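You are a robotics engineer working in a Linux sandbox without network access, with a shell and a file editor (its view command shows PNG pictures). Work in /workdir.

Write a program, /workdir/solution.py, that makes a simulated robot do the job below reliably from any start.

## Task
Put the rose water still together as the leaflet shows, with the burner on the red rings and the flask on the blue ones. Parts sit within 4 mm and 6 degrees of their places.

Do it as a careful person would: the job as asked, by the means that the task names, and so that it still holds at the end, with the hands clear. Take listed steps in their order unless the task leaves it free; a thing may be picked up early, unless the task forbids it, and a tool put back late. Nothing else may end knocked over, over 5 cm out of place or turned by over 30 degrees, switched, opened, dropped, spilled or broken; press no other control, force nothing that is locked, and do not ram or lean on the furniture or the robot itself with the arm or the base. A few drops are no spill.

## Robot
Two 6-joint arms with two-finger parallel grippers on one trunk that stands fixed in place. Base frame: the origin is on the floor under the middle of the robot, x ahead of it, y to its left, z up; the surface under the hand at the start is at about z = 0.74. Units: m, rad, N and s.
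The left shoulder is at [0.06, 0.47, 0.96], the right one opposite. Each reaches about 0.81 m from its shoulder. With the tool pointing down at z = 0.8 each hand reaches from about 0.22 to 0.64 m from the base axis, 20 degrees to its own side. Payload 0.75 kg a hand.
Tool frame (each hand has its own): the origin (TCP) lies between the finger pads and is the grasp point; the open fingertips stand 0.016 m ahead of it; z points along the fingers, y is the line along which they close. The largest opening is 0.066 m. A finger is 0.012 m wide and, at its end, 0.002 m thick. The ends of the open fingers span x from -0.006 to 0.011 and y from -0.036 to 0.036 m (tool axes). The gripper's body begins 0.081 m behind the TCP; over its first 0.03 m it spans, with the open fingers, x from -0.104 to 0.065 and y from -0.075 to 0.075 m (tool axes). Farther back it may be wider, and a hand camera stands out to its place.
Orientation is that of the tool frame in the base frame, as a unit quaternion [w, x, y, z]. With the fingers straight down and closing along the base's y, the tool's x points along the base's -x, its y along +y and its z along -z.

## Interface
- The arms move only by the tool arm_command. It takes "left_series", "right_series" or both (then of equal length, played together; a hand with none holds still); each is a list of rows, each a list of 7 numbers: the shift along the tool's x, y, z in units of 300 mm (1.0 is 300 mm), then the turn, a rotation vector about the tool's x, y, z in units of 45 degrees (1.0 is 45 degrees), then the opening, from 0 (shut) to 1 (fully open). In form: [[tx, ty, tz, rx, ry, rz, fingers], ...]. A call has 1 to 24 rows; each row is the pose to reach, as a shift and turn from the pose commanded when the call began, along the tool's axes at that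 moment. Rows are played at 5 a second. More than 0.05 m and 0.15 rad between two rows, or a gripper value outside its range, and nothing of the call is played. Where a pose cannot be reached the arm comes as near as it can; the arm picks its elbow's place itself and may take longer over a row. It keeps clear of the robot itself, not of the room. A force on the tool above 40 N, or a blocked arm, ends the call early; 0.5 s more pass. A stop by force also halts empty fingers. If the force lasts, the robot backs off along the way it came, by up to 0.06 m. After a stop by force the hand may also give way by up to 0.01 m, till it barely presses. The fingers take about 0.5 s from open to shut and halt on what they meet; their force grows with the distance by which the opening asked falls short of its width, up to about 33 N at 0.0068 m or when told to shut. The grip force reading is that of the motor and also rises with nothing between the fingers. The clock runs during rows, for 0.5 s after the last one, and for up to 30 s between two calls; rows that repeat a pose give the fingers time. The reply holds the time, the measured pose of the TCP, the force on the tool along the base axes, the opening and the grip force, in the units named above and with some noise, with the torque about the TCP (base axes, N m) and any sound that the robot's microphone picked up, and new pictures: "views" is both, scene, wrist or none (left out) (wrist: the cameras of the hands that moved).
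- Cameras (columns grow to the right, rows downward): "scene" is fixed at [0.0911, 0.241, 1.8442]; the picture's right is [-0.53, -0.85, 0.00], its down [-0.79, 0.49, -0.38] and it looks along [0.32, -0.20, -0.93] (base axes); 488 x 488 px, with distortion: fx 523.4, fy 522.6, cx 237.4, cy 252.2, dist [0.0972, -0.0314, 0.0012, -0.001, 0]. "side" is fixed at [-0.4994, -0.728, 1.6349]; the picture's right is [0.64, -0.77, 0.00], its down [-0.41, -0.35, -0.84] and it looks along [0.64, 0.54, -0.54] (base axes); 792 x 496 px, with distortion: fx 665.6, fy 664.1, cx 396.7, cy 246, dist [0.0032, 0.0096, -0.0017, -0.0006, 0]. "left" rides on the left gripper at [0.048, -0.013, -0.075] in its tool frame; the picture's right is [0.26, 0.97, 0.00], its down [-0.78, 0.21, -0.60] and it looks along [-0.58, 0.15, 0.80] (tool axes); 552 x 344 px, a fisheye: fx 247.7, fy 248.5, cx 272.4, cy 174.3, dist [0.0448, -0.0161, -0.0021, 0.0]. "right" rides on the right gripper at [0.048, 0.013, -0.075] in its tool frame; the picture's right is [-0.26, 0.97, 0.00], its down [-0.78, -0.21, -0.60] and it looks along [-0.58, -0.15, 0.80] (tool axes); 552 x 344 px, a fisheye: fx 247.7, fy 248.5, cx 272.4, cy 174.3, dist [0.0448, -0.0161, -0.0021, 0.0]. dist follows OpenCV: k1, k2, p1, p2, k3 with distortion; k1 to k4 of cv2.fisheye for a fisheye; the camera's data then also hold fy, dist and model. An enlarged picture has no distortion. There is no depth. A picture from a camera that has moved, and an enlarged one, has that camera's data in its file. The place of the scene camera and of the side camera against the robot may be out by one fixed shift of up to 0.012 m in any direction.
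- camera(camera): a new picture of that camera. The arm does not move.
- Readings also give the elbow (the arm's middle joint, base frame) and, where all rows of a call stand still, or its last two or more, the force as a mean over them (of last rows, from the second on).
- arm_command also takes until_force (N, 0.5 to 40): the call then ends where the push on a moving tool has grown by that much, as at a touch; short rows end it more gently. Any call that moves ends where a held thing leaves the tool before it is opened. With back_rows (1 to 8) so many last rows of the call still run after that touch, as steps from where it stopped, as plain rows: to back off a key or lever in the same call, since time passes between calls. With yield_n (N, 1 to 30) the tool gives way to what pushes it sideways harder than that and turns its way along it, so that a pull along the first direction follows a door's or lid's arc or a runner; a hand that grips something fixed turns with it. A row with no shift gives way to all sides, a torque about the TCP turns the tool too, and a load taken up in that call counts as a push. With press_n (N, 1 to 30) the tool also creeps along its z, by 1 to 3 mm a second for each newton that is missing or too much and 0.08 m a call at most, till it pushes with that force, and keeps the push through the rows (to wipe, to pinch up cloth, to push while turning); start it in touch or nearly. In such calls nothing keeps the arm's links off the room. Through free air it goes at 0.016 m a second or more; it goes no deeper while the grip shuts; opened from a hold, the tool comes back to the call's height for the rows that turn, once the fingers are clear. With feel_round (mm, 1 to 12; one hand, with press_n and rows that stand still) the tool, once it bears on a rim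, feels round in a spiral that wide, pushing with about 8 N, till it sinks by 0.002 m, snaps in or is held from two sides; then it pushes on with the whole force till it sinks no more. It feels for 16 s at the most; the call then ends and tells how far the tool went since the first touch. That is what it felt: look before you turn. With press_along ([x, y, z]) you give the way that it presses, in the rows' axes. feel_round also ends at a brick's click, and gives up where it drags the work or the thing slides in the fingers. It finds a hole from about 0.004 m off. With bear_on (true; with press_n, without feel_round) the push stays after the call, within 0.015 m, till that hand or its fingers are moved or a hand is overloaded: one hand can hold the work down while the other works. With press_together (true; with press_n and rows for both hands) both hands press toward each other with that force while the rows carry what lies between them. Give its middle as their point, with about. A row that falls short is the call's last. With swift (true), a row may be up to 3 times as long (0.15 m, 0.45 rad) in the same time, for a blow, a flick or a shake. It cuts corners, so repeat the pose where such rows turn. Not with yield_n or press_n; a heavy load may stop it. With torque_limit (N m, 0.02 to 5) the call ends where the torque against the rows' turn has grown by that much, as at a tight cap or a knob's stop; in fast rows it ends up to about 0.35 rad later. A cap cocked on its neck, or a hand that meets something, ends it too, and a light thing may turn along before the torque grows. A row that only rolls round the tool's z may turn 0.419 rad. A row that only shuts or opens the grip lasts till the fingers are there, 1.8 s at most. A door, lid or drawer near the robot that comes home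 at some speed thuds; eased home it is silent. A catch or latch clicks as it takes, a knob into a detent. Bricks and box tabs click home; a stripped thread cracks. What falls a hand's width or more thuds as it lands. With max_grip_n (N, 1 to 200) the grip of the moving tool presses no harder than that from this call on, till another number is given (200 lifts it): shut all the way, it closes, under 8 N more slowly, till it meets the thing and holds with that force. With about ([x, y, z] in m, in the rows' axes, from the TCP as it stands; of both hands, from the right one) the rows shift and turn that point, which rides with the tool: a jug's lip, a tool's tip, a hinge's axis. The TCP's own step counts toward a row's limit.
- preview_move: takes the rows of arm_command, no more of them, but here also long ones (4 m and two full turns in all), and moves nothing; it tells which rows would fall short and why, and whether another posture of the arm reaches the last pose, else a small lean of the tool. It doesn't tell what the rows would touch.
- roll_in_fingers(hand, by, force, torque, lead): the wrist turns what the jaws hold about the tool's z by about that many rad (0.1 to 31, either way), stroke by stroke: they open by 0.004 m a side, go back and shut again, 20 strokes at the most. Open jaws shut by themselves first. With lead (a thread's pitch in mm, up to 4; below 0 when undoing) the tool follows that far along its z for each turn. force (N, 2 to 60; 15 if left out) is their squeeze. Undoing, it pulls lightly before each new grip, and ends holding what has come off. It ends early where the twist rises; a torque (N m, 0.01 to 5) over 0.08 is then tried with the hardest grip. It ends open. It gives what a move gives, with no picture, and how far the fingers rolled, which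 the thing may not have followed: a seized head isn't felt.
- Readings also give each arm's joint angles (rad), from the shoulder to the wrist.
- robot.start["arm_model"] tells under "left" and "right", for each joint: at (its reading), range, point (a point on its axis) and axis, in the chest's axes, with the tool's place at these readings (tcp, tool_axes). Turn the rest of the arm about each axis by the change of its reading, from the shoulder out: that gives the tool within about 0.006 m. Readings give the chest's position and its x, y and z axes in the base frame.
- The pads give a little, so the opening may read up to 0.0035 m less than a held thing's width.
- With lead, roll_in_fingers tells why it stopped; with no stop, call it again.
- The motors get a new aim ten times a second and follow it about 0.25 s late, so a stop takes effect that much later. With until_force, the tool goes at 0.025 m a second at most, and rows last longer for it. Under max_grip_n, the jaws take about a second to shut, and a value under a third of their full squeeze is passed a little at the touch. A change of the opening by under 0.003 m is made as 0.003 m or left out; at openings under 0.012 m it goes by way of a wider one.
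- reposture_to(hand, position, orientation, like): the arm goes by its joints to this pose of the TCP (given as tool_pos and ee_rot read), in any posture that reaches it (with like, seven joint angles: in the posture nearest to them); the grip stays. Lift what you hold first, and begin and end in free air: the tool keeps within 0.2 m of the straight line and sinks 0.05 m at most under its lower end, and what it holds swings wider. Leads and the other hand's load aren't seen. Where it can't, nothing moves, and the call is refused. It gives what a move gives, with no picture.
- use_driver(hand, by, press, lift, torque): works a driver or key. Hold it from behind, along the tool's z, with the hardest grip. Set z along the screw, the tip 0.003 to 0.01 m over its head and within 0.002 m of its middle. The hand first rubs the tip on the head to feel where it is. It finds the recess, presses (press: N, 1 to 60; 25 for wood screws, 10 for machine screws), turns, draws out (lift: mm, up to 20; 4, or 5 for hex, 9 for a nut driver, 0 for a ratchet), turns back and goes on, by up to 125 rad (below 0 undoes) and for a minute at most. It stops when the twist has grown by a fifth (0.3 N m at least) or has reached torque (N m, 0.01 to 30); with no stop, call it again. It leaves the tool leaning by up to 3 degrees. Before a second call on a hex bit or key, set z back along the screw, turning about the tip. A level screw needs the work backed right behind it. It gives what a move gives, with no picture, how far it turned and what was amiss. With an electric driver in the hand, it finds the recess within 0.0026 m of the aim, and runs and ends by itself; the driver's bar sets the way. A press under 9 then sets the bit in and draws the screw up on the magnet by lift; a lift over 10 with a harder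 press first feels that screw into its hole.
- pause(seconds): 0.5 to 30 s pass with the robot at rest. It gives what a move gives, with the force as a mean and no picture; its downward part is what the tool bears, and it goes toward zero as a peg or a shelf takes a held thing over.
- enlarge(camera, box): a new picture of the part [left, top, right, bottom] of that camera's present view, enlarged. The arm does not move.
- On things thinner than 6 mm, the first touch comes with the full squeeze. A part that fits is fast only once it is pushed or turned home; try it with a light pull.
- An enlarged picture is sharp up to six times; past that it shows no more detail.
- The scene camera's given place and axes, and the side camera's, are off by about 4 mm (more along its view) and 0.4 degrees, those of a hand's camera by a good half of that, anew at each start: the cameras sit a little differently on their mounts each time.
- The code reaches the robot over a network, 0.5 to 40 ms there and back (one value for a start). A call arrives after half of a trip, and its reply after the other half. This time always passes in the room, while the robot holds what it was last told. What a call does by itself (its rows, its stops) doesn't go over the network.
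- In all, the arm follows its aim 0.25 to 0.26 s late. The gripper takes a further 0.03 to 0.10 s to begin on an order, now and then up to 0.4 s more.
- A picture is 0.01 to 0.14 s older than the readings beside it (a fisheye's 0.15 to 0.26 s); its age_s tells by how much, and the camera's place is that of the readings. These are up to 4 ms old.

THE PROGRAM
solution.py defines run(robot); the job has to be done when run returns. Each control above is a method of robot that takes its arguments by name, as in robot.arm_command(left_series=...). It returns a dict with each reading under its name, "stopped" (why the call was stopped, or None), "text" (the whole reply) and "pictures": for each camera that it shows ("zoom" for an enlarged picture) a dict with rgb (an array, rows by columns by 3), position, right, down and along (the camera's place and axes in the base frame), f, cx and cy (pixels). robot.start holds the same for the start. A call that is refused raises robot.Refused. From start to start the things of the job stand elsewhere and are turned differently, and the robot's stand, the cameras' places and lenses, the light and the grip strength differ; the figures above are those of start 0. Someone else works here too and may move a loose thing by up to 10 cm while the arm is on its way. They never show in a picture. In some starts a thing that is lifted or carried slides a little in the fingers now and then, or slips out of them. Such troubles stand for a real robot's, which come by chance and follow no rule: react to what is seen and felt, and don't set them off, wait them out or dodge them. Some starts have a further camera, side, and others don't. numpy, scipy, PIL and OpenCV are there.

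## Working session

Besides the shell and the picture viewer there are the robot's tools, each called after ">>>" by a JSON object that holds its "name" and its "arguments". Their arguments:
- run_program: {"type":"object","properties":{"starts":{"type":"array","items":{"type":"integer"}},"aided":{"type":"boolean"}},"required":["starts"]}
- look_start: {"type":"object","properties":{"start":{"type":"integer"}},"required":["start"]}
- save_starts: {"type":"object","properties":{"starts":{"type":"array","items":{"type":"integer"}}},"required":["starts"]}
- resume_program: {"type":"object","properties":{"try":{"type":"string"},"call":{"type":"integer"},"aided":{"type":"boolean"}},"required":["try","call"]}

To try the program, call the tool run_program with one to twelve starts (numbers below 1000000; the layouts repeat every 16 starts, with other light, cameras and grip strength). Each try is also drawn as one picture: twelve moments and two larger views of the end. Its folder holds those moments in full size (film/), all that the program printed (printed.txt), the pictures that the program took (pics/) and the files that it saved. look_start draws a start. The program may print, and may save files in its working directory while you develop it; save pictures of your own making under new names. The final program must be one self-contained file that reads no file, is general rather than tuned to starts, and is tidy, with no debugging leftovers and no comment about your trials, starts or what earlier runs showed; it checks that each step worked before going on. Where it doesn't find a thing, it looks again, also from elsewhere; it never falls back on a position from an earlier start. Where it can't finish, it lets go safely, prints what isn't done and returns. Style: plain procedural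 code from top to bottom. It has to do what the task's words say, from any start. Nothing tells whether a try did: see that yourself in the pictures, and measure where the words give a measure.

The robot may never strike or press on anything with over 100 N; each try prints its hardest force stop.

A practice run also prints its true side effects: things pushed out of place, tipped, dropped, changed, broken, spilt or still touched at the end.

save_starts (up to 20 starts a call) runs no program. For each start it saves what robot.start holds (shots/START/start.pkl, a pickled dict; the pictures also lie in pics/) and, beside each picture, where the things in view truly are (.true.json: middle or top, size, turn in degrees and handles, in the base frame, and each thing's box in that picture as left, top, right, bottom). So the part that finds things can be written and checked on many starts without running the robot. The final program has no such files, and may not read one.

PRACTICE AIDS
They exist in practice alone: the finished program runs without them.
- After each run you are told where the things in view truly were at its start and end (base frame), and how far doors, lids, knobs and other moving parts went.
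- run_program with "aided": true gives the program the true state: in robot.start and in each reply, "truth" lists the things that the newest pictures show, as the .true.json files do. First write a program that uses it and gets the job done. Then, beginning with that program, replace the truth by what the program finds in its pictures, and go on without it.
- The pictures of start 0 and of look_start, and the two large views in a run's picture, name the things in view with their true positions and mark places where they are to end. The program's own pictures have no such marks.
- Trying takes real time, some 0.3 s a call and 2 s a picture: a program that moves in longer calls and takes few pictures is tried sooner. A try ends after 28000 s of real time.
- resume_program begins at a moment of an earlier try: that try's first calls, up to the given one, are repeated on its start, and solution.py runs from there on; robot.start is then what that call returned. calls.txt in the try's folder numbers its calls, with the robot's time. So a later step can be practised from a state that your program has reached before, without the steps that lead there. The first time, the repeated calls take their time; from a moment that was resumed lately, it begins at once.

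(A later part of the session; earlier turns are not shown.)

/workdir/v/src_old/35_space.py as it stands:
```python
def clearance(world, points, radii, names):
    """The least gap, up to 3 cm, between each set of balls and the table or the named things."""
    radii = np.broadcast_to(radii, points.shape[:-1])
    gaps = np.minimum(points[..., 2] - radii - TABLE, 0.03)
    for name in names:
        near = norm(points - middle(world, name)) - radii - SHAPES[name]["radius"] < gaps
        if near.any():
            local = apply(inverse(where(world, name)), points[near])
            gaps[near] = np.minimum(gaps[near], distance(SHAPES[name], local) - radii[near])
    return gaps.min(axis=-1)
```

```bash
cd /workdir && cat src/25_arm.py src/27_world.py src/30_vision.py
```

```text
# ---------------------------------------------------------------- the arms' geometry
# Joint angles are kept as six numbers, with the left arm's turned to the right arm's sense.

SHOULDER = {"left": np.array([0.06, 0.47, 0.96]), "right": np.array([0.06, -0.47, 0.96])}
SENSE = {"left": np.array([-1, 1, 1, -1, 1, -1]), "right": np.ones(6)}
UPPER_ARM, UPPER_ARM_BEND, FOREARM, HAND_LENGTH = 0.30585, 0.19595, 0.3, 0.1997
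JOINT_AXES = (2, 1, 1, 2, 1, 2)
JOINT_LOW = np.array([-2.2, -0.75, 0.45, -2.8, 0.25, -2.9])
JOINT_HIGH = np.array([2.2, 1.13, 2.75, 2.8, 2.1, 2.9])
WIDEST = 0.066


def link_places(hand):
    """Where each link, and last the tool, sits in the link before it."""
    return [SHOULDER[hand], 0 * UP, about(1, UPPER_ARM_BEND) @ UP * UPPER_ARM, FOREARM * UP,
            0 * UP, 0 * UP, HAND_LENGTH * UP]


def chain(links, turns):
    """The poses of the six links and the tool, after turning the joints."""
    out = [np.eye(4)]
    for j, axis in enumerate(JOINT_AXES):
        out.append(out[-1] @ links[j] @ pose(rotation=about(axis, turns[..., j])))
    return out[1:] + [out[-1] @ links[6]]


def tool_at(hand, q):
    """The tool's pose as the robot itself reckons it."""
    return chain([pose(place) for place in link_places(hand)], q)[6]


def jacobian(links, point):
    return np.array([np.r_[np.cross(t[:3, axis], point - t[:3, 3]), t[:3, axis]]
                     for t, axis in zip(links, JOINT_AXES)]).T


def joints_for(hand, t):
    """The inverse of tool_at; the arm comes out stretched where a pose is too far."""
    wrist = t[..., :3, 3] - HAND_LENGTH * t[..., :3, 2] - SHOULDER[hand]
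    far = np.clip(norm(wrist), 0.05, UPPER_ARM + FOREARM - 1e-5)
    waist = heading(wrist)
    shoulder = (np.arctan2(norm(wrist[..., :2]), wrist[..., 2]) - UPPER_ARM_BEND
                - np.arccos((UPPER_ARM ** 2 + far ** 2 - FOREARM ** 2) / (2 * UPPER_ARM * far)))
    elbow = (np.pi + UPPER_ARM_BEND
             - np.arccos((UPPER_ARM ** 2 + FOREARM ** 2 - far ** 2) / (2 * UPPER_ARM * FOREARM)))
    m = about(1, -shoulder - elbow) @ about(2, -waist) @ t[..., :3, :3]
    return np.stack([waist, shoulder, elbow, np.arctan2(m[..., 1, 2], m[..., 0, 2]),
                     np.arccos(np.clip(m[..., 2, 2], -1, 1)),
                     np.arctan2(m[..., 2, 1], -m[..., 2, 0])], axis=-1)


def hand_balls(opening):
    """Balls (x, y, z, radius in the tool's frame) that fill the fingers and the gripper."""
    balls = []
    for z, low, high, inset, r, count in (
            (15, -2.5, 9, 0, 1, 4), (11, -4, 10, 0, 1.8, 4), (5, -6, 11, 0, 3, 3),
            (-3, -9, 12, 0.5, 4.7, 3), (-14, -14, 14, 2, 6.2, 3), (-26, -19, 16, 3.5, 8, 3),
            (-40, -24, 20, 5, 10, 3), (-56, -31, 27, 7, 11, 3), (-70, -31, 27, 7, 11, 3)):
        balls += [(x, side * (opening / 2 / MM + inset + r), z, r)
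                  for x in np.linspace(low + r, high - r, count) for side in (-1, 1)]
    balls += [(x, y, -92, 21) for x in (-21, 11) for y in (-60, -30, 0, 30, 60)]
    balls += [(x, y, -86, 17) for x in (32, 52) for y in (-13, 13)]
    balls += [(-88, 0, -116, 36), (-50, 0, -120, 24), (-8, 0, -125, 38), (0, 0, -160, 38),
              (0, 0, -200, 45)]
    return np.array(balls) * MM


# ---------------------------------------------------------------- what is known of the room
# world["pose"][name] is a frame's pose in world["parent"][name] (None: the robot's base).
# world["cov"] is the joint covariance of all frames, six numbers (shift, turn) for each.
# The arms' links are frames too, so every picture from a hand also calibrates its arm.

LINK_SPREADS = np.array([(8, 3, 2, 3, 3, 14), (0.5, 0, 0, 0, 11, 0), (0, 0, 0.5, 0, 11, 0),
                         (0, 0, 0.5, 0, 0, 38), (0, 0, 0, 0, 38, 0), (0, 0, 0.5, 2, 2, 38),
                         (0.7, 0.7, 0.7, 3.5, 3.5, 3.5)]) / 1000


def set_frame(world, name, t, spread=(0, 0), parent=None):
    """Enters a frame anew; spread is (shift, turn), or six standard deviations."""
    if name not in world["slot"]:
        world["slot"][name] = len(world["cov"]) + np.arange(6)
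        world["cov"] = np.pad(world["cov"], (0, 6))
    slot = world["slot"][name]
    world["pose"][name], world["parent"][name] = t, parent
    world["cov"][slot, :] = world["cov"][:, slot] = 0
    loosen(world, name, spread)


def loosen(world, name, spread, pivot=None):
    """Allows that a frame has shifted, and turned about a pivot (a thing: about its middle)."""
    t, ways = world["pose"][name], np.diag(np.repeat(spread, 6 // len(spread)).astype(float))
    if name in STEPS and not len(SHAPES[name]["rods"]):
        ways[3:, 3:] -= np.outer(ways[3:, 3:] @ t[:3, 2], t[:3, 2])
    if name in STEPS:
        pivot = apply(t, SHAPES[name]["middle"]) if pivot is None else pivot
        ways[3:, :3] = np.cross(ways[3:, 3:], t[:3, 3] - pivot)
    world["cov"][np.ix_(world["slot"][name], world["slot"][name])] += ways.T @ ways


def lineage(world, name):
    return [name] + lineage(world, world["parent"][name]) if name else []


def where(world, name):
    return where(world, world["parent"][name]) @ world["pose"][name] if name else np.eye(4)


def middle(world, name):
    return apply(where(world, name), SHAPES[name]["middle"])


def attach(world, name, parent, spread):
    set_frame(world, name, inverse(where(world, parent)) @ where(world, name), spread, parent)


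def snapshot(world):
    return {key: world[key].copy() for key in ("pose", "parent", "slot", "cov")}


def things(world, *without):
    """The names of what is known to stand on the table."""
    return [name for name in world["pose"] if name in SHAPES and name not in without
            and not lineage(world, name)[-1].startswith(HANDS)]


def held_by(world, hand):
    return next((name for name in STEPS if world["parent"].get(name) == hand), None)


def other(hand):
    return HANDS[hand == "left"]


def link_names(hand):
    return [f"{hand} link {j}" for j in range(6)] + [hand]


def arm_at(world, hand, q):
    """Where the links and the tool truly are at these joint readings."""
    return chain([world["pose"][name] for name in link_names(hand)], q - world[hand]["q"])


def reach(world, hand, t):
    """The joint readings at which the tool truly is at these poses."""
    back = SHOULDER[hand] - world["pose"][f"{hand} link 0"][:3, 3]
    q = goal = joints_for(hand, shifted(t, back))
    for _ in range(3):
        q = q + wrap(goal - joints_for(hand, shifted(arm_at(world, hand, q)[6], back)))
    return np.where(goal[..., 2:3] > JOINT_LOW[2] - 0.1, q, goal)


def leeway(q):
    """How far (rad) the joints stay inside their easy range."""
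    return np.minimum(q - JOINT_LOW, JOINT_HIGH - q).min(axis=-1)


def read_joints(reply, hand):
    """The joint readings, sharpened by the tool's position, which has more digits."""
    q = np.delete(reply[f"{hand}_joint angles"], 2) * SENSE[hand]
    links = chain([pose(place) for place in link_places(hand)], q)
    rates = jacobian(links, links[6][:3, 3])[:3]
    miss = reply[f"{hand}_tool_pos"] - links[6][:3, 3]
    return q + np.linalg.solve(rates.T @ rates + 0.04 * np.eye(6), rates.T @ miss)


def turn_arm(world, hand, q):
    """Turns the arm's frames to new joint readings; what was local to the old posture fades."""
    arm = world[hand]
    for name, axis, change in zip(link_names(hand), JOINT_AXES, q - arm["q"]):
        world["pose"][name] = world["pose"][name] @ pose(rotation=about(axis, change))
    kept, slot, home = np.exp(-norm(q - arm["q"])), world["slot"][hand], pose(HAND_LENGTH * UP)
    world["pose"][hand] = nudged(home, kept * difference(world["pose"][hand], home))
    world["cov"][slot, :] *= kept
    world["cov"][:, slot] *= kept
    loosen(world, hand, LINK_SPREADS[6] * np.sqrt(1 - kept ** 2))
    arm["q"] = q


def take_reading(world, hand, reply):
    turn_arm(world, hand, read_joints(reply, hand))
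    width = world[hand]["width"] = reply[f"{hand}_gripper_width"]
    for side in (-1, 1):
        set_frame(world, f"{hand} finger {side}", pose((0, side * width / 2, 0)), parent=hand)


def take_view(world, camera, picture):
    """A hand camera's picture comes with a fresh reading of its arm."""
    if camera in HANDS:
        tool = camera_pose(picture) @ inverse(world[camera]["mount"])
        turn_arm(world, camera, joints_for(camera, tool))
        loosen(world, camera, (0.15 * MM, 0.001))
    return view_of(picture, camera)


def new_world(start):
    """The robot and its cameras; each hand's camera is placed by the fingers that it sees."""
    world = {"pose": {}, "parent": {}, "slot": {}, "cov": np.zeros((0, 0)),
             "lenses": start["pictures"]}
    set_frame(world, "scene eye", camera_pose(start["pictures"]["scene"]), (8 * MM, 0.35 * DEG))
    for hand in HANDS:
        q, names = read_joints(start, hand), link_names(hand)
        world[hand] = {"q": np.zeros(6), "aim": q, "opening": WIDEST}
        for name, place, spread, parent in zip(names, link_places(hand), LINK_SPREADS, [None] + names):
            set_frame(world, name, pose(place), spread, parent)
        take_reading(world, hand, start)
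        world[hand]["mount"] = inverse(where(world, hand)) @ camera_pose(start["pictures"][hand])
        set_frame(world, hand + " eye", world[hand]["mount"], (2.5 * MM, 0.15 * DEG), hand)
        fit(world, [view_of(start["pictures"][hand], hand)], [hand + " finger -1", hand + " finger 1"])
        loosen(world, hand + " eye", (0.3 * MM, 0))
    return world


# ---------------------------------------------------------------- pictures

def project(lens, points):
    """Pixel coordinates of points given in the camera's frame."""
    xy, depth = points[..., :2], points[..., 2:]
    if lens.get("model") == "fisheye":
        angle = np.arctan2(norm(xy)[..., None], depth)
        xy = unit(xy) * angle * np.polyval([*lens["dist"][::-1], 1], np.minimum(angle, 1.5) ** 2)
    else:
        xy = xy / np.maximum(depth, 1e-3)
        if lens.get("model"):
            k1, k2, p1, p2, k3 = lens["dist"]
            r2 = np.minimum(norm(xy)[..., None] ** 2, 1.0)
            xy = (xy * (np.polyval([k3, k2, k1, 1], r2) + 2 * (xy @ [p2, p1])[..., None])
                  + r2 * [p2, p1])
    return xy * [lens["f"], lens.get("fy", lens["f"])] + [lens["cx"] - 0.5, lens["cy"] - 0.5]


def camera_pose(picture):
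    return pose(picture["position"], Rotation.from_matrix(
        np.column_stack([picture[key] for key in ("right", "down", "along")])).as_matrix())


def view_of(picture, camera):
    """A picture made ready for fitting; dark tones are stretched so that their edges count."""
    tone = cv2.GaussianBlur(np.sqrt(np.float32(picture["rgb"]) + 12), (0, 0), 0.7)
    grain = np.median(norm(tone[::4, 2::4] - tone[::4, :-2:4])) / 2
    return {**picture, "eye": camera + " eye", "tone": tone, "faint": max(0.1, 3 * float(grain))}


def edge_maps(view, level):
    """How clearly an edge runs at each of eight slopes, in a picture halved level times."""
    maps = view.setdefault("maps", [])
    if not maps:
        gx, gy = (cv2.Sobel(view["tone"], -1, dx, 1 - dx, scale=1 / 8) for dx in (1, 0))
        xx, xy, yy = (cv2.GaussianBlur(cv2.transform(m, np.ones((1, 3))), (0, 0), 0.7)
                      for m in (gx * gx, gx * gy, gy * gy))
        size = np.hypot(xx - yy, 2 * xy) + 1e-9
        clear = size / (xx + yy + (2 * view["faint"]) ** 2)
        angles = np.arange(8) * np.pi / 4
        agree = cv2.transform(cv2.merge([(xx - yy) / size, 2 * xy / size]),
                              np.c_[np.cos(angles), np.sin(angles)])
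        maps.append(clear[..., None] * (np.square(np.square(np.maximum(agree, 0))) - 3 / 16))
    while len(maps) <= level:
        maps.append(cv2.pyrDown(cv2.dilate(maps[-1], np.ones((3, 3)))))
    return maps[level]


def outline(world, view, name, margin=-3):
    """The edges of a thing in a view: room points, pixels, normals, weights and pixel rates."""
    eye, t = where(world, view["eye"]), where(world, name)
    points, tangents, weights = edges(SHAPES[name], apply(inverse(t), eye[:3, 3]))
    points, tangents = apply(t, points), tangents @ t[:3, :3].T
    local = apply(inverse(eye), points)
    pixels = project(view, local)
    size = np.array(view["rgb"].shape[1::-1])
    keep = np.all((pixels > -margin) & (pixels < size - 1 + margin), axis=1)
    keep &= (local[:, 2] > 0.5 * norm(local)) & (local[:, 2] > 0.02)
    lifted = points + unit(eye[:3, 3] - points) * 1.5 * MM
    for other in world["pose"]:
        if other in SHAPES and other != name and keep.any():
            back = inverse(where(world, other))
            keep[keep] = ~hides(SHAPES[other], apply(back, lifted[keep]), apply(back, eye[:3, 3]))
    points, tangents, local, pixels = points[keep], tangents[keep], local[keep], pixels[keep]
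    rates = np.stack([project(view, local + 1e-6 * row) - pixels for row in eye[:3, :3]], 2) / 1e-6
    along = (rates @ tangents[..., None])[..., 0]
    shown = np.minimum(1, norm(along) * norm(local) / view["f"])
    return {"view": view, "name": name, "points": points, "pixels": pixels, "rates": rates,
            "normals": unit(along)[:, ::-1] * [1, -1], "weights": weights[keep] * shown}


def pixel_rates(world, line):
    """How the pixels of an outline move with each of the filter's numbers."""
    out = np.zeros((len(line["points"]), 2, len(world["cov"])))
    for sign, start in ((1, line["name"]), (-1, line["view"]["eye"])):
        for name in lineage(world, start):
            axes = where(world, world["parent"][name])[:3, :3]
            lever = line["points"] - where(world, name)[:3, 3]
            both = [line["rates"] @ axes, np.cross(lever[:, None], line["rates"]) @ axes]
            out[:, :, world["slot"][name]] += sign * np.concatenate(both, axis=2)
    return out


def crossings(line, reach):
    """The picture's edges along each normal of an outline: their offsets and strengths."""
    steps = np.arange(-reach - 2, reach + 3)
    normals = line["normals"][:, None]
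    colours = 0
    for aside in (-2, -1, 0, 1, 2):
        at = line["pixels"][:, None] + steps[:, None] * normals + aside * normals[..., ::-1] * [1, -1]
        colours += cv2.remap(line["view"]["tone"], np.float32(at), None, cv2.INTER_LINEAR,
                             borderMode=cv2.BORDER_REPLICATE) / 5
    slope = norm(colours[:, 2:] - colours[:, :-2]) / 2 + 1e-6
    before, here, after = slope[:, :-2], slope[:, 1:-1], slope[:, 2:]
    peak = (here > before) & (here >= after)
    offsets = steps[2:-2] + peak * (after - before) / np.maximum(4 * here - 2 * (before + after), 1e-6)
    strength = here ** 2 / (here ** 2 + line["view"]["faint"] ** 2)
    return offsets, peak * strength * np.sqrt(here / cv2.dilate(here, np.ones((1, 7))))


def agreement(line):
    """For each point of an outline, how well an edge of the picture lies on it (0 to 1)."""
    if not len(line["points"]):
        return np.zeros(0)
    offsets, strength = crossings(line, 3)
    return np.max(strength * np.exp(-0.5 * offsets ** 2), axis=1)


def covariance_root(world):
    free = np.diag(world["cov"]) > 0
    values, vectors = np.linalg.eigh(world["cov"][free][:, free])
    keep = values > 1e-13
    return np.eye(len(free))[:, free] @ (vectors[:, keep] * np.sqrt(values[keep]))


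def correct(world, before, step):
    for name, t in before.items():
        world["pose"][name] = nudged(t, step[world["slot"][name]])


def outlines(world, views, names, margin=-3):
    lines = [outline(world, view, name, margin) for view in views for name in names]
    return [line for line in lines if line["weights"].sum() > 3]


def evenly(weights, count):
    """The indices of so many points, spread by their weights."""
    return np.searchsorted(np.cumsum(weights), (np.arange(count) + 0.5) / count * weights.sum())


def search(world, views, names, root):
    """Tries many corrections that the covariance allows, coarse to fine; gives the best."""
    lines = outlines(world, views, names)
    if not lines:
        return np.zeros(root.shape[1])
    chance = np.random.default_rng(0)
    shares = np.array([np.sqrt(line["weights"].sum()) for line in lines])
    probes = []
    for line, share in zip(lines, shares / shares.sum()):
        i = evenly(line["weights"], int(300 * share) + 1)
        slopes = np.round(heading(line["normals"][i]) * 8 / np.pi).astype(int) % 8
        probes.append((line["view"], line["pixels"][i], slopes, pixel_rates(world, line)[i] @ root))
    rates = np.concatenate([probe[3] for probe in probes])
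    gains, ways = np.linalg.eigh(np.tensordot(rates, rates, ((0, 1), (0, 1))) / len(rates))
    ways, gains = ways[:, gains > 0.1], np.sqrt(gains[gains > 0.1])
    best = np.zeros((1, len(gains)))
    if not len(gains) or gains.max() < 1.2:
        return ways @ best[0]
    top = int(np.clip(np.log2(gains.max() / 3), 0, 4))
    for stage, level in enumerate([top, top] + list(np.repeat(np.arange(top, -1, -1), 2))):
        spread = 1 / np.hypot(1.5, gains / (0.8 * 2 ** level)) if stage else 1.2
        tries = np.repeat(best, (1200 if stage else 5000) // len(best), axis=0)
        tries = np.vstack([best, tries + spread * chance.standard_normal(tries.shape)])
        score = -0.003 * np.sum(tries ** 2, axis=1)
        for view, pixels, slopes, rate in probes:
            maps = edge_maps(view, level)
            at = (np.float32(rate @ ways) @ np.float32(tries.T) + np.float32(pixels[..., None]))
            at = (at / 2 ** int(level) + 0.5).astype(np.int32)
            rows, columns = at[:, 1].clip(0, maps.shape[0] - 1), at[:, 0].clip(0, maps.shape[1] - 1)
            score += maps[rows, columns, slopes[:, None]].sum(axis=0) / len(rates)
        order = np.argsort(-score)[:300]
        spots = tries[order] * gains / 2 ** level
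        crowded = np.tril(norm(spots[:, None] - spots) < 1.5, -1).any(axis=1)
        best = tries[order[~crowded][:16]]
    return ways @ best[0]


def flaws(line):
    """The ways in which a whole outline may be off, as no shape or lens is exact: shift and size."""
    spokes = line["pixels"] - line["pixels"].mean(axis=0)
    growth = np.sum(spokes * line["normals"], axis=1) / norm(spokes).mean()
    error = (1.2 if line["name"] in SOCKETS else 0.2) * MM * norm(line["rates"][:, 0]).mean()
    return np.c_[line["normals"], growth] * np.hypot(0.35, error)


def fit(world, views, names):
    """Moves the filter's frames until the named things lie on their edges in the views."""
    before, root = dict(world["pose"]), covariance_root(world)
    state = search(world, views, names, root)
    count, doubt = len(state), np.eye(len(state))
    for widths in ((2.5, 2.5, 2, 1.5), (1.5, 1.2, 1, 1), (0.8, 0.8, 0.8)):
        correct(world, before, root @ state[:count])
        lines = outlines(world, views, names)
        if not lines:
            break
        rates = np.vstack([np.sum(pixel_rates(world, line) * line["normals"][..., None], axis=1)
                           for line in lines])
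        rates = np.hstack([rates @ root, block_diag(*map(flaws, lines))])
        state = np.r_[state[:count], np.zeros(3 * len(lines))]
        offsets, strength = (np.vstack(m) for m in zip(*[crossings(line, 6) for line in lines]))
        offsets = offsets + (rates @ state)[:, None]
        trust = np.concatenate([line["weights"] * min(0.5, 40 / line["weights"].sum())
                                / (0.4 ** 2 + (0.12 * MM * norm(line["rates"][:, 0])) ** 2)
                                for line in lines])
        for width in widths:
            match = strength * np.exp(-0.5 * ((offsets - (rates @ state)[:, None]) / width) ** 2)
            total = match.sum(axis=1) + 1e-12
            weighted = rates.T * (trust * total / (total + 0.15))
            doubt = np.linalg.inv(np.eye(len(state)) + weighted @ rates)
            state = doubt @ (weighted @ (np.sum(match * offsets, axis=1) / total))
    correct(world, before, root @ state[:count])
    world["cov"] = root @ doubt[:count, :count] @ root.T


def match_of(world, views, names):
    """The share of the things' edges that the views confirm, and how much edge is in sight."""
    lines = outlines(world, views, names)
    amount = sum(line["weights"].sum() for line in lines)
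    return sum(agreement(line) @ line["weights"] for line in lines) / max(amount, 1), amount
```

```bash
cd /workdir && cat src/35_space.py src/40_motion.py src/45_look.py
```

```text
# ---------------------------------------------------------------- free space

SIDEWAYS, ELBOW_SIDEWAYS = 0.615, 0.52
STAND_FRONT, STAND_TOP = 0.19, 0.85


def clearance(world, points, radii, names, most=0.025):
    """The least gap, up to most, between each set of balls and the named things."""
    radii = np.broadcast_to(radii, points.shape[:-1])
    gaps = np.full(radii.shape, most)
    for name in names:
        corners = apply(where(world, name), SHAPES[name]["hull"])
        outside = np.maximum(corners.min(axis=0) - points, points - corners.max(axis=0))
        near = np.maximum(np.maximum(outside[..., 0], outside[..., 1]), outside[..., 2]) - radii < gaps
        if near.any():
            local = apply(inverse(where(world, name)), points[near])
            gaps[near] = np.minimum(gaps[near], distance(SHAPES[name], local) - radii[near])
    return gaps.min(axis=-1)


def room_gap(points, radii):
    """The least gap between each set of balls and the table, the robot's stand or the sides."""
    x, y, z = np.moveaxis(points, -1, 0)
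    gaps = [z - TABLE, np.maximum(x - STAND_FRONT, z - STAND_TOP), SIDEWAYS - y]
    return np.min(np.min(gaps, axis=0) - radii, axis=-1)


def arm_gap(world, hand, q, opening, names, load=None):
    """For each posture, the least gap between the arm with its load and the room."""
    links, balls = arm_at(world, hand, q), hand_balls(opening)
    if load:
        skin = apply(world["pose"][load], SHAPES[load]["skin"])
        balls = np.vstack([balls, np.c_[skin, np.zeros(len(skin))]])
    forearm = apply(links[2], np.outer([0.15, 0.2, 0.25], UP))
    points = np.concatenate([apply(links[6], balls[:, :3]), forearm], axis=-2)
    radii = np.r_[balls[:, 3], [0.045] * 3]
    return np.min([clearance(world, points, radii, names), room_gap(points, radii),
                   ELBOW_SIDEWAYS + 0.012 - links[2][..., 1, 3]], axis=0)


def straight(world, hand, start, goal):
    """Joint angles along the tool's straight way from the posture start to the pose goal."""
    first = arm_at(world, hand, start)[6]
    step = difference(goal, first)
    parts = np.linspace(0, 1, int(norm(step[:3]) / 0.012) + 2)[1:]
    return np.vstack([start, reach(world, hand, np.array([nudged(first, p * step) for p in parts]))])


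def route(world, hand, goal, opening):
    """Joint angles along a short clear way to a posture: out, across and in."""
    load = held_by(world, hand)
    names = things(world) + [other(hand), f"{other(hand)} link 2"]
    names += [f"{other(hand)} finger {side}" for side in (-1, 1)]
    legs = []
    for q in (world[hand]["q"], goal):
        tool = arm_at(world, hand, q)[6]
        inward = unit((SHOULDER[hand] - tool[:3, 3]) * [1, 1, 0])
        legs.append([])
        for rise in (0, 0.03, 0.06, 0.1, 0.14, 0.19, 0.25, 0.31):
            for back in (0, 0.04, 0.12):
                way = straight(world, hand, q, shifted(tool, rise * UP + back * inward))
                if leeway(way).min() >= min(0, leeway(q)) - 0.02:
                    gaps = arm_gap(world, hand, way, opening, names, load)
                    legs[-1].append((way, gaps))
    for margin in (0.018, 0.008):
        outs, ins = ([way for way, gaps in found if gaps[-1] > margin
                      and gaps.min() > min(margin / 2, gaps[0] - 2 * MM)] for found in legs)
        ends = [[arm_at(world, hand, way[[0, -1]])[6][:, :3, 3] for way in ways] for ways in (outs, ins)]
        lengths = {(i, j): norm(a[1] - a[0]) + norm(b[1] - a[1]) + norm(b[1] - b[0])
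                   for i, a in enumerate(ends[0]) for j, b in enumerate(ends[1])}
        for i, j in sorted(lengths, key=lengths.get):
            a, b = outs[i][-1], ins[j][-1]
            across = np.linspace(a, b, int(norm((b - a) * [6, 6, 4, 2, 2, 1]) / 0.2) + 2)
            if all(arm_gap(world, hand, across[k::4], opening, names, load).min(initial=1) > margin
                   for k in (2, 0, 1, 3)):
                return np.vstack([outs[i], across, ins[j][::-1]])
    raise Trouble(f"the {hand} hand finds no clear way")


# ---------------------------------------------------------------- moving the arms

def play(robot, world, hand, aims):
    """Sends the arm through these commanded joint angles, one row for each."""
    arm = world[hand]
    tools = [tool_at(hand, arm["aim"])]
    for goal in tool_at(hand, aims):
        first, step = tools[-1], difference(goal, tools[-1])
        count = int(max(norm(step[:3]) / 0.048, norm(step[3:]) / 0.14)) + 1
        tools += [nudged(first, step * (k + 1) / count) for k in range(count)]
    while len(tools) > 1:
        steps = np.array([difference(inverse(tools[0]) @ t, np.eye(4)) for t in tools[1:25]])
        steps = steps[np.maximum.accumulate(norm(steps[:, 3:])) < 2.5]
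        rows = np.c_[steps[:, :3] / 0.3, steps[:, 3:] / (45 * DEG),
                     np.full(len(steps), arm["opening"] / WIDEST)]
        reply = robot.arm_command(**{f"{hand}_series": rows.tolist()})
        take_reading(world, hand, reply)
        if reply["stopped"] or "out of reach" in reply["text"]:
            arm["aim"] = arm["q"]
            raise Trouble(reply["stopped"] or f"the {hand} hand fell short")
        tools = tools[len(steps):]
    arm["aim"] = aims[-1]


def lead(world, hand, q, sense):
    """How far commands must run ahead of joints that turn in this sense, for weight and friction."""
    links = arm_at(world, hand, q)
    out = norm((links[3][..., :2, 3] + links[6][..., :2, 3]) / 2 - SHOULDER[hand][:2])[..., None]
    sag = np.array([0, 0, 6.5, 0, 1.5, 0]) + out * [0, 49.5, 0, 0, 0, 0]
    friction = np.array([2.8, 5, 7.5, 2.7, 4, 3.5]) + out * [0, 31, 0, 0, 0, 0]
    return (sense * friction - sag) / 1000


def follow(robot, world, hand, way, pace):
    """Leads the joints along a way, easing in and out; pace is the longest row (m)."""
    tools = tool_at(hand, way)
    steps = np.array([difference(b, a) for a, b in zip(tools, tools[1:])])
    marks = np.r_[0, np.cumsum(np.maximum(norm(steps[:, :3]), 0.3 * norm(steps[:, 3:])) + 1e-9)]
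    count = np.arange(int(marks[-1] / pace) + 4)
    speeds = np.minimum(1, np.minimum(0.35 * (count + 1), 0.15 * 2.0 ** count[::-1]))
    times = np.cumsum(np.r_[speeds, np.zeros(4 if marks[-1] > 0.06 else 1)]) / speeds.sum() * marks[-1]
    q, lately = (np.column_stack([np.interp(t, marks, column) for column in way.T])
                 for t in (times, times - 0.012))
    play(robot, world, hand, q + lead(world, hand, q, np.clip((q - lately) / 0.002, -1, 1)))


def glide(robot, world, hand, goal, pace=0.012):
    way = straight(world, hand, world[hand]["q"], goal)
    if leeway(way[1:]).min() < -0.1:
        raise Trouble(f"the {hand} hand cannot reach")
    follow(robot, world, hand, way, pace)


def travel(robot, world, hand, goal, opening=None):
    """Goes round whatever is in the way to a pose, and sets the fingers before it arrives."""
    arm, q = world[hand], reach(world, hand, goal)
    opening = arm["opening"] if opening is None else opening
    if leeway(q) < -0.1:
        raise Trouble(f"the {hand} hand cannot reach")
    if np.abs(q - arm["q"]).max() > 0.03:
        follow(robot, world, hand, route(world, hand, q, max(opening, arm["width"])), 0.035)
    if opening != arm["opening"]:
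        set_fingers(robot, world, hand, opening)


def settle(robot, world, hand, goal, point, tolerance):
    """Glides to a pose, and again until a point of the tool's frame is where that pose puts it."""
    for _ in range(5):
        glide(robot, world, hand, goal)
        if norm((apply(where(world, hand), point) - apply(goal, point)) / tolerance) < 1:
            return


def set_fingers(robot, world, hand, opening):
    world[hand]["opening"] = min(opening, WIDEST)
    play(robot, world, hand, np.tile(world[hand]["aim"], (2, 1)))


def pointing(position, azimuth, tilt):
    """A tool pose whose fingers lean from straight down toward an azimuth."""
    return pose(position, about(2, azimuth) @ about(1, np.pi - tilt))


def backed(tool, way):
    return tool @ pose(-way * UP)


def park(robot, world, hand):
    """Takes a hand out of the scene camera's view, and gives it an exactly known command."""
    side = np.sign(SHOULDER[hand][1])
    goal = pointing((0.04, 0.2 * side, 0.98), -95 * DEG * side, 0)
    if things(world):
        travel(robot, world, hand, arm_at(world, hand, joints_for(hand, goal))[6], WIDEST)
    world[hand]["aim"] = joints_for(hand, goal)
    take_reading(world, hand, robot.reposture_to(
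        hand=hand, position=goal[:3, 3].tolist(),
        orientation=np.roll(Rotation.from_matrix(goal[:3, :3]).as_quat(), 1).tolist(),
        like=np.insert(world[hand]["aim"] * SENSE[hand], 2, 0).tolist()))


# ---------------------------------------------------------------- looking

GOOD_MATCH = 0.42


def close_up(robot, world, camera, point, radius):
    """A list with the enlarged view of a ball in the room; empty if the camera cannot see it."""
    lens = world["lenses"][camera]
    local = apply(inverse(where(world, camera + " eye")), point)
    centre, size = project(lens, local), np.array(lens["rgb"].shape[1::-1])
    half = int(np.clip(lens["f"] * radius / norm(local), 36, size.min() / 2))
    if local[2] < 0.02 or np.any(np.abs(centre - size / 2) > size / 2 + half / 2):
        return []
    x, y = (int(value) for value in np.clip(centre, half, size - half))
    reply = robot.enlarge(camera=camera, box=[x - half, y - half, x + half, y + half])
    return [take_view(world, camera, reply["pictures"]["zoom"])]


def look_around(robot, world, hand):
    """Calibrates an arm by all that its camera sees, where the hand's pose is in doubt."""
    views = [take_view(world, hand, robot.camera(camera=hand)["pictures"][hand])]
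    eye = where(world, hand + " eye")[:3, 3]
    names = [name for name in things(world, "leaflet") if norm(middle(world, name) - eye) < 0.6]
    trial = snapshot(world)
    fit(trial, views, names)
    names = [name for name in names if match_of(trial, views, [name])[0] > GOOD_MATCH]
    if len(names) > 1:
        fit(world, views, names)


def confirm(world, views, name, spreads, beside=(), pivot=None):
    """Fits a thing, allowing it ever wider spreads; leaves all as it was if it is not seen."""
    best, score = None, 0
    for attempt, spread in enumerate(spreads):
        trial = snapshot(world)
        loosen(trial, name, spread, pivot)
        for frame in [*beside, *[world["parent"][view["eye"]] for view in views]]:
            if frame in STEPS or frame in HANDS:
                loosen(trial, frame, attempt * np.array([1.5 * MM, 0.007]))
        fit(trial, views, [name, *beside])
        if match_of(trial, views[:1], [name])[0] < GOOD_MATCH:
            continue
        matches, amounts = np.array([match_of(trial, [view], [thing])
                                     for view in views for thing in (name, *beside)]).T
        if np.average(matches, weights=np.sqrt(amounts)) > score:
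            best, score = trial, np.average(matches, weights=np.sqrt(amounts)) + 0.03
        if matches[amounts > 25].min(initial=1) > 0.55:
            break
    if best:
        world.update(best)
    return bool(best)


def neighbours(world, name, count=3):
    """The nearest things, which help to place a camera."""
    skin = apply(where(world, name), SHAPES[name]["skin"])
    gaps = {thing: clearance(world, skin, 0, [thing], 0.1) for thing in things(world, name, "leaflet", *SOCKETS)}
    return [thing for thing in sorted(gaps, key=gaps.get)[:count] if gaps[thing] < 0.1]


def sight(robot, world, name, cameras, spreads, pivot=None):
    """Takes close views of a thing and fits it, together with its neighbours."""
    point, radius = middle(world, name) - 0.01 * UP, SHAPES[name]["radius"] + 0.025
    views = [view for camera in cameras for view in close_up(robot, world, camera, point, radius)]
    beside = neighbours(world, name)
    for thing in beside:
        loosen(world, thing, (0.5 * MM, 0.5 * MM, 0.2 * MM, 0.004, 0.004, 0.004) if thing in STEPS
               else (0.2 * MM, 0.2 * MM, 0, 0, 0, 0.001))
    return confirm(world, views, name, spreads, beside, pivot)


def watch(robot, world, hand):
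    """Has the idle hand look at the base from its own side."""
    place = np.array([0.34, 0.37 * np.sign(SHOULDER[hand][1]), 1.0])
    if norm(where(world, hand)[:3, 3] - place) > 0.04:
        travel(robot, world, hand, pointing(place, heading(middle(world, "base") - place), 33 * DEG),
               WIDEST)
        look_around(robot, world, hand)
```

```bash
cd /workdir && cat src/50_survey.py; cat dev/t15.py
```

```text
# ---------------------------------------------------------------- finding things

AREA = np.array([(0.14, -0.68), (1.0, 0.66)])
GRAIN = 0.8 * MM


def top_view(robot, world, camera):
    """A camera's enlarged pictures of the table, joined into one view straight down."""
    eye, lens = where(world, camera + " eye"), world["lenses"][camera]
    down = pose(eye[:3, 3], about(0, np.pi))
    set_frame(world, camera + " top eye", inverse(eye) @ down, parent=camera + " eye")
    xs, ys = np.arange(*AREA[:, 0], GRAIN), np.arange(*AREA[::-1, 1], -GRAIN)
    to_eye = inverse(eye)[:3] @ [[GRAIN, 0, xs[0]], [0, -GRAIN, ys[0]], [0, 0, TABLE], [0, 0, 1]]
    spots = np.mgrid[50:len(xs) - 50:20, 50:len(ys) - 50:20, 1:2].reshape(3, -1).T @ to_eye.T
    pixels, size = project(lens, spots[spots[:, 2] > 0.7 * norm(spots)]), lens["rgb"].shape[1::-1]
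    pixels = pixels[np.all((pixels > 0) & (pixels < size), axis=1)]
    first, total = pixels.min(axis=0), np.zeros((len(ys), len(xs), 4), np.float32)
    for cell in np.unique((pixels - first) // 132, axis=0):
        x, y = (int(value) for value in np.clip(first + cell * 132 - 10, 0, np.subtract(size, 152)))
        tile = robot.enlarge(camera=camera, box=[x, y, x + 152, y + 152])["pictures"]["zoom"]
        to_tile = [[tile["f"], 0, tile["cx"] - 0.5], [0, tile.get("fy", tile["f"]), tile["cy"] - 0.5], UP]
        fade = np.outer(*map(np.bartlett, tile["rgb"].shape[:2]))[..., None]
        total += cv2.warpPerspective(np.float32(np.dstack([tile["rgb"] * fade, fade])), to_tile @ to_eye,
                                     (len(xs), len(ys)), flags=cv2.INTER_LINEAR | cv2.WARP_INVERSE_MAP)
    return view_of({"rgb": np.uint8(total[..., :3] / (total[..., 3:] + 1e-9)),
                    "f": (eye[2, 3] - TABLE) / GRAIN, "cx": (eye[0, 3] - xs[0]) / GRAIN + 0.5,
                    "cy": (ys[0] - eye[1, 3]) / GRAIN + 0.5}, camera + " top")


# Colours as log(red / green), log(blue / green) and log(green), each less that of the boards'
# mats, and how widely each of the three varies over a thing.
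COPPER, STEEL = (0.56, -0.46, -0.55, 0.16, 0.14, 0.55), (0.09, -0.06, 0.4, 0.07, 0.08, 0.35)
COLOURS = {
    "base": (0.08, -0.05, 0.24, 0.04, 0.04, 0.25), "stove": (0.09, -0.03, -0.9, 0.06, 0.06, 0.35),
    "tripod": (0.09, -0.03, -0.45, 0.06, 0.06, 0.4), "boiler": COPPER, "bucket": COPPER,
    "pipe": COPPER, "coil": COPPER, "dome": COPPER, "column": (0.26, -0.72, -0.45, 0.09, 0.2, 0.4),
    "burner": (0.28, -0.86, -0.2, 0.08, 0.16, 0.4), "basket": (0.45, 0.05, -0.4, 0.35, 0.16, 0.4),
    "flask": (-0.38, 0.53, -0.3, 0.13, 0.13, 0.4), "funnel": STEEL, "thermometer": STEEL,
    "wick": STEEL,
}
# Roughly where the things stand that the job does not move.
FIXTURES = {"boiler board": (0.48, 0.33), "cooler board": (0.48, -0.26), "leaflet": (0.76, 0.02)}
FLAT = np.array([3 * MM, 3 * MM, 0, 0, 0, 2 * DEG])


def pixels_of(world, view, points):
    return project(view, apply(inverse(where(world, view["eye"])), points))


def point_at(world, view, pixel, height):
    eye = where(world, view["eye"])
    ray = eye[:3, :3] @ [pixel[0] + 0.5 - view["cx"], pixel[1] + 0.5 - view["cy"], view["f"]]
    return eye[:3, 3] + ray * (height - eye[2, 3]) / ray[2]


def sampled(image, pixels):
    return cv2.remap(image, np.float32(pixels[None]), None, cv2.INTER_LINEAR)[0]


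def ground(world, points):
    """The height of the table, a board or the base under each point."""
    heights = np.full(len(points), TABLE)
    for name, size in (*[(board, (140, 150, 10)) for board in SOCKETS], ("base", (128, 62, 16))):
        if name in world["pose"]:
            local = apply(inverse(where(world, name)), points)
            heights[np.all(np.abs(local[:, :2]) < np.multiply(size[:2], MM), axis=1)] += size[2] * MM
    return heights


def hover(world, name, t):
    """How far a part at the pose t would be above the ground."""
    corners = apply(t, SHAPES[name]["hull"])
    return np.min(corners[:, 2] - ground(world, corners))


@functools.cache
def resting_tilts(name):
    """The turns about its x axis in which a part can lie on a flat top."""
    tilts = np.arange(-179, 181) * DEG
    corners = SHAPES[name]["hull"] - SHAPES[name]["skin"].mean(axis=0) * UP
    heights = -np.min(about(0, tilts)[:, 2] @ corners.T, axis=1)
    lowest = np.min([np.roll(heights, step) for step in range(-5, 6)], axis=0)
    found = tilts[(heights <= lowest) & (np.abs(tilts) > 50 * DEG)]
    return np.r_[0, found if name == "pipe" else found[found > 0]]


def likely_turns(name):
    """The rotations in which to look for a thing: as it may lie, also on a board's edge."""
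    if name in FIXTURES:
        return about(2, np.arange(-116, -63, 2) * DEG)
    if name == "base":
        return about(2, np.arange(0, 360, 4) * DEG)
    step = np.clip(7 * MM / SHAPES[name]["radius"], 7 * DEG, 20 * DEG)
    turns = []
    for tilt in np.arange(-165, 181, 15) * DEG:
        if np.abs(tilt - resting_tilts(name)).min() < (8 if name == "pipe" else 31) * DEG:
            sweep = 2 * np.pi * (1 if name == "pipe" else np.sin(tilt) + 1e-6)
            count = max(0, int(np.ceil(sweep / step)))
            turns += list(about(2, np.linspace(0, 2 * np.pi, count, endpoint=False)) @ about(0, tilt))
    return np.array(turns)


def colour_odds(world, view, name):
    """At half size, how likely each pixel shows the thing rather than something else."""
    if "hues" not in view:
        logs = np.log(np.float32(cv2.pyrDown(view["rgb"])) + 10)
        mat = np.mgrid[-120:121:10, -120:121:10, 10:11].reshape(3, -1).T * MM
        mats = np.vstack([sampled(logs, pixels_of(world, view, apply(where(world, board), mat)) / 2)
                          for board in SOCKETS])
        mats = mats[mats[:, 1] > np.percentile(mats[:, 1], 90) - 0.6]
        view["hues"] = (logs - np.median(mats, axis=0)) @ np.float32([[1, 0, 0], [-1, -1, 1], [0, 1, 0]])
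        bins = np.int32(np.clip(view["hues"] / [0.06, 0.06, 0.2] + 24, 0, 47)) @ [48 * 48, 48, 1]
        view["common"] = np.float32(np.bincount(bins.ravel())[bins] / bins.size / (0.06 * 0.06 * 0.2))
    mean, spread = np.float32(COLOURS[name]).reshape(2, 3)
    density = np.exp(-0.5 * norm((view["hues"] - mean) / spread) ** 2) / (16 * spread.prod())
    return density / (density + view["common"] + 0.006 / spread.prod())


def unexplained(world, view, odds):
    """The same odds, without the pixels of things that are known."""
    odds = odds.copy()
    for name in things(world, "base", *SOCKETS):
        skin = apply(where(world, name), SHAPES[name]["skin"])
        pixels = np.int32(pixels_of(world, view, skin) / 2)
        if name in ("tripod", "pipe"):
            cv2.polylines(odds, pixels[:, None].repeat(2, axis=1), False, 0, 6)
        else:
            cv2.fillConvexPoly(odds, cv2.convexHull(pixels), 0)
    return odds


def scan(world, view, name, pixel, reach):
    """Slides a thing's outlines over the view round a pixel; the best score and pose of each."""
    shape, eye = SHAPES[name], where(world, view["eye"])[:3, 3]
    maps, half, found = edge_maps(view, 2), int(reach / GRAIN / 4), []
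    padded = np.pad(maps.transpose(2, 1, 0), ((0, 0), (2 * half, 2 * half), (2 * half, 2 * half)))
    windows = np.lib.stride_tricks.sliding_window_view(padded, (2 * half + 1,) * 2, axis=(1, 2))
    for rotation in likely_turns(name):
        height = TABLE - np.min((shape["hull"] - shape["middle"]) @ rotation[2])
        t = pose(point_at(world, view, pixel, height), rotation) @ pose(-shape["middle"])
        points, tangents, weights = edges(shape, apply(inverse(t), eye))
        i = evenly(weights, 90)
        here, ahead = (pixels_of(world, view, apply(t, points[i] + way * tangents[i])) for way in (0, MM))
        slopes = np.round(heading(ahead - here) * 8 / np.pi + 4).astype(int) % 8
        x, y = np.clip(np.round(here / 4).astype(int) + half, 0, np.subtract(windows.shape[1:3], 1)).T
        scores = windows[slopes, x, y].mean(axis=0)
        shift = (np.array(np.unravel_index(scores.argmax(), scores.shape)) - half) * 4
        found.append((scores.max(), pose(point_at(world, view, pixel + shift, height), rotation)))
    return found


def refine(world, view, name, guess, odds):
    """Fits a thing from a guess at its middle and rotation; gives a score and its pose."""
    trial, t = snapshot(world), guess @ pose(-SHAPES[name]["middle"])
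    trial["cov"] *= 0
    ray = where(world, view["eye"])[:3, 3] - guess[:3, 3]
    for _ in range(2):
        if name in STEPS:
            set_frame(trial, name, shifted(t, -hover(world, name, t) * ray / ray[2]),
                      np.array([2, 2, 1, 100, 100, 100]) / 1000)
        else:
            set_frame(trial, name, t, FLAT)
        fit(trial, [view], [name])
        t = where(trial, name)
    score, amount = match_of(trial, [view], [name])
    score *= min(1, amount / (900 * SHAPES[name]["radius"]))
    if name in STEPS:
        inner = 0.9 * SHAPES[name]["skin"] + 0.1 * SHAPES[name]["middle"]
        tint = sampled(odds, pixels_of(world, view, apply(t, inner)) / 2).mean()
        askew = np.abs(angle_between(t[:3, 2], UP) - resting_tilts(name)).min()
        clash = -clearance(world, apply(t, SHAPES[name]["skin"]), 0, things(world), -3 * MM) - 3 * MM
        score += min(tint - 0.3, 0.2 * (tint - 0.3)) - 0.15 * askew - 20 * clash
    elif name == "base":
        rings = SHAPES[name]["creases"][SHAPES[name]["creases"][:, 2] > 18 * MM, :3]
        hues = sampled(view["hues"], pixels_of(world, view, apply(t, rings)) / 2)
        score += min(0, np.mean((hues[:, 1] - hues[:, 0]) * np.sign(rings[:, 0])) - 0.1)
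    return score, t


def detect(world, view, name):
    """Looks for a thing all over a top view; gives the best score and pose."""
    radius, guesses, odds = SHAPES[name]["radius"], [], None
    if name in FIXTURES:
        centre = np.r_[FIXTURES[name], TABLE + SHAPES[name]["middle"][2]]
        guesses = scan(world, view, name, pixels_of(world, view, centre), 0.17)
    else:
        odds = unexplained(world, view, colour_odds(world, view, name))
        blobs = cv2.GaussianBlur(odds, (0, 0), min(radius, 0.05) / GRAIN / 4)
        least = 0.25 * blobs.max()
        for _ in range(8):
            _, peak, _, at = cv2.minMaxLoc(blobs)
            if peak >= least:
                guesses += scan(world, view, name, 2 * np.array(at), 0.012 + 0.7 * radius)
                cv2.circle(blobs, at, int((0.012 + 0.7 * radius) / GRAIN / 2), 0, -1)
    chosen = []
    for _, guess in sorted(guesses, key=lambda item: -item[0]):
        near = [t for t in chosen if norm(t[:3, 3] - guess[:3, 3]) < radius / 2]
        axis = 0 if name in ("base", "pipe", *FIXTURES) else 2
        if len(near) < 4 and all(t[:3, axis] @ guess[:3, axis] < 0.95 for t in near):
            chosen.append(guess)
        if len(chosen) == (10 if name in STEPS else 3):
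            break
    found = [refine(world, view, name, guess, odds) for guess in chosen]
    if name in ("coil", "tripod"):
        spins = about(2, np.arange(1, 8) * np.pi / 4 / WAYS_ROUND.get(name, 1))
        found += [refine(world, view, name, t @ pose(SHAPES[name]["middle"], spin), odds)
                  for _, t in sorted(found, key=lambda item: -item[0])[:3] for spin in spins]
    return max(found, key=lambda item: item[0])


from vz import *
_r=refine; R=[]
def refine(*a): R.append(_r(*a)); return R[-1]
def one(f):
    V,W,T=pickle.load(open(f,'rb')); w=W['scene']; v=view_of(V['scene'],'scene top'); t0=time.time(); o=f[14:17]; S={}
    for k in [*FIXTURES,*COLOURS]:
        R.clear(); s,t=detect(w,v,k); set_frame(w,k,t)
        c=apply(t,SHAPES[k]['hull']); c=(c.min(0)+c.max(0))/2; tt=T.get(k)
        s2=max([r[0] for r in R if norm(apply(r[1],SHAPES[k]['middle'])-middle(w,k))>.012]+[0]); S[k]=(s,s2)
        if tt:
            e=(c-tt['centre'])*1e3; tl=angle_between(t[:3,2],UP)/DEG; ye=wrap((heading(t[:3,0])-tt['yaw']*DEG)*WAYS_ROUND.get(k,1))/DEG/WAYS_ROUND.get(k,1)
            if norm(e)>6 or abs(tl-tt['tilt'])>7 or (k in (*WAYS_ROUND,*FIXTURES) and abs(ye)>4): o+=' | %s %.2f e%s tilt %.0f/%d y%.0f'%(k,s,e.round(),tl,tt['tilt'],ye)
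    pickle.dump(w,open(f[:-7]+'world.pkl','wb'))
    return o+' t%.0f'%(time.time()-t0),S
if __name__=='__main__':
    import multiprocessing as mp
    A=mp.Pool(2).map(one,[f for f in sorted(glob.glob('runs/*/top.pkl')) if len(sys.argv)<2 or any('start%s/'%a in f for a in sys.argv[1:])],1)
    for o,S in A: print(o)
    for k in S: x=np.array([a[1][k] for a in A]); print('%s %.2f/%.2f (2nd %.2f, gap %.2f);'%(k,x[:,0].min(),x[:,0].mean(),x[:,1].max(),(x[:,0]-x[:,1]).min()),end=' ')
```

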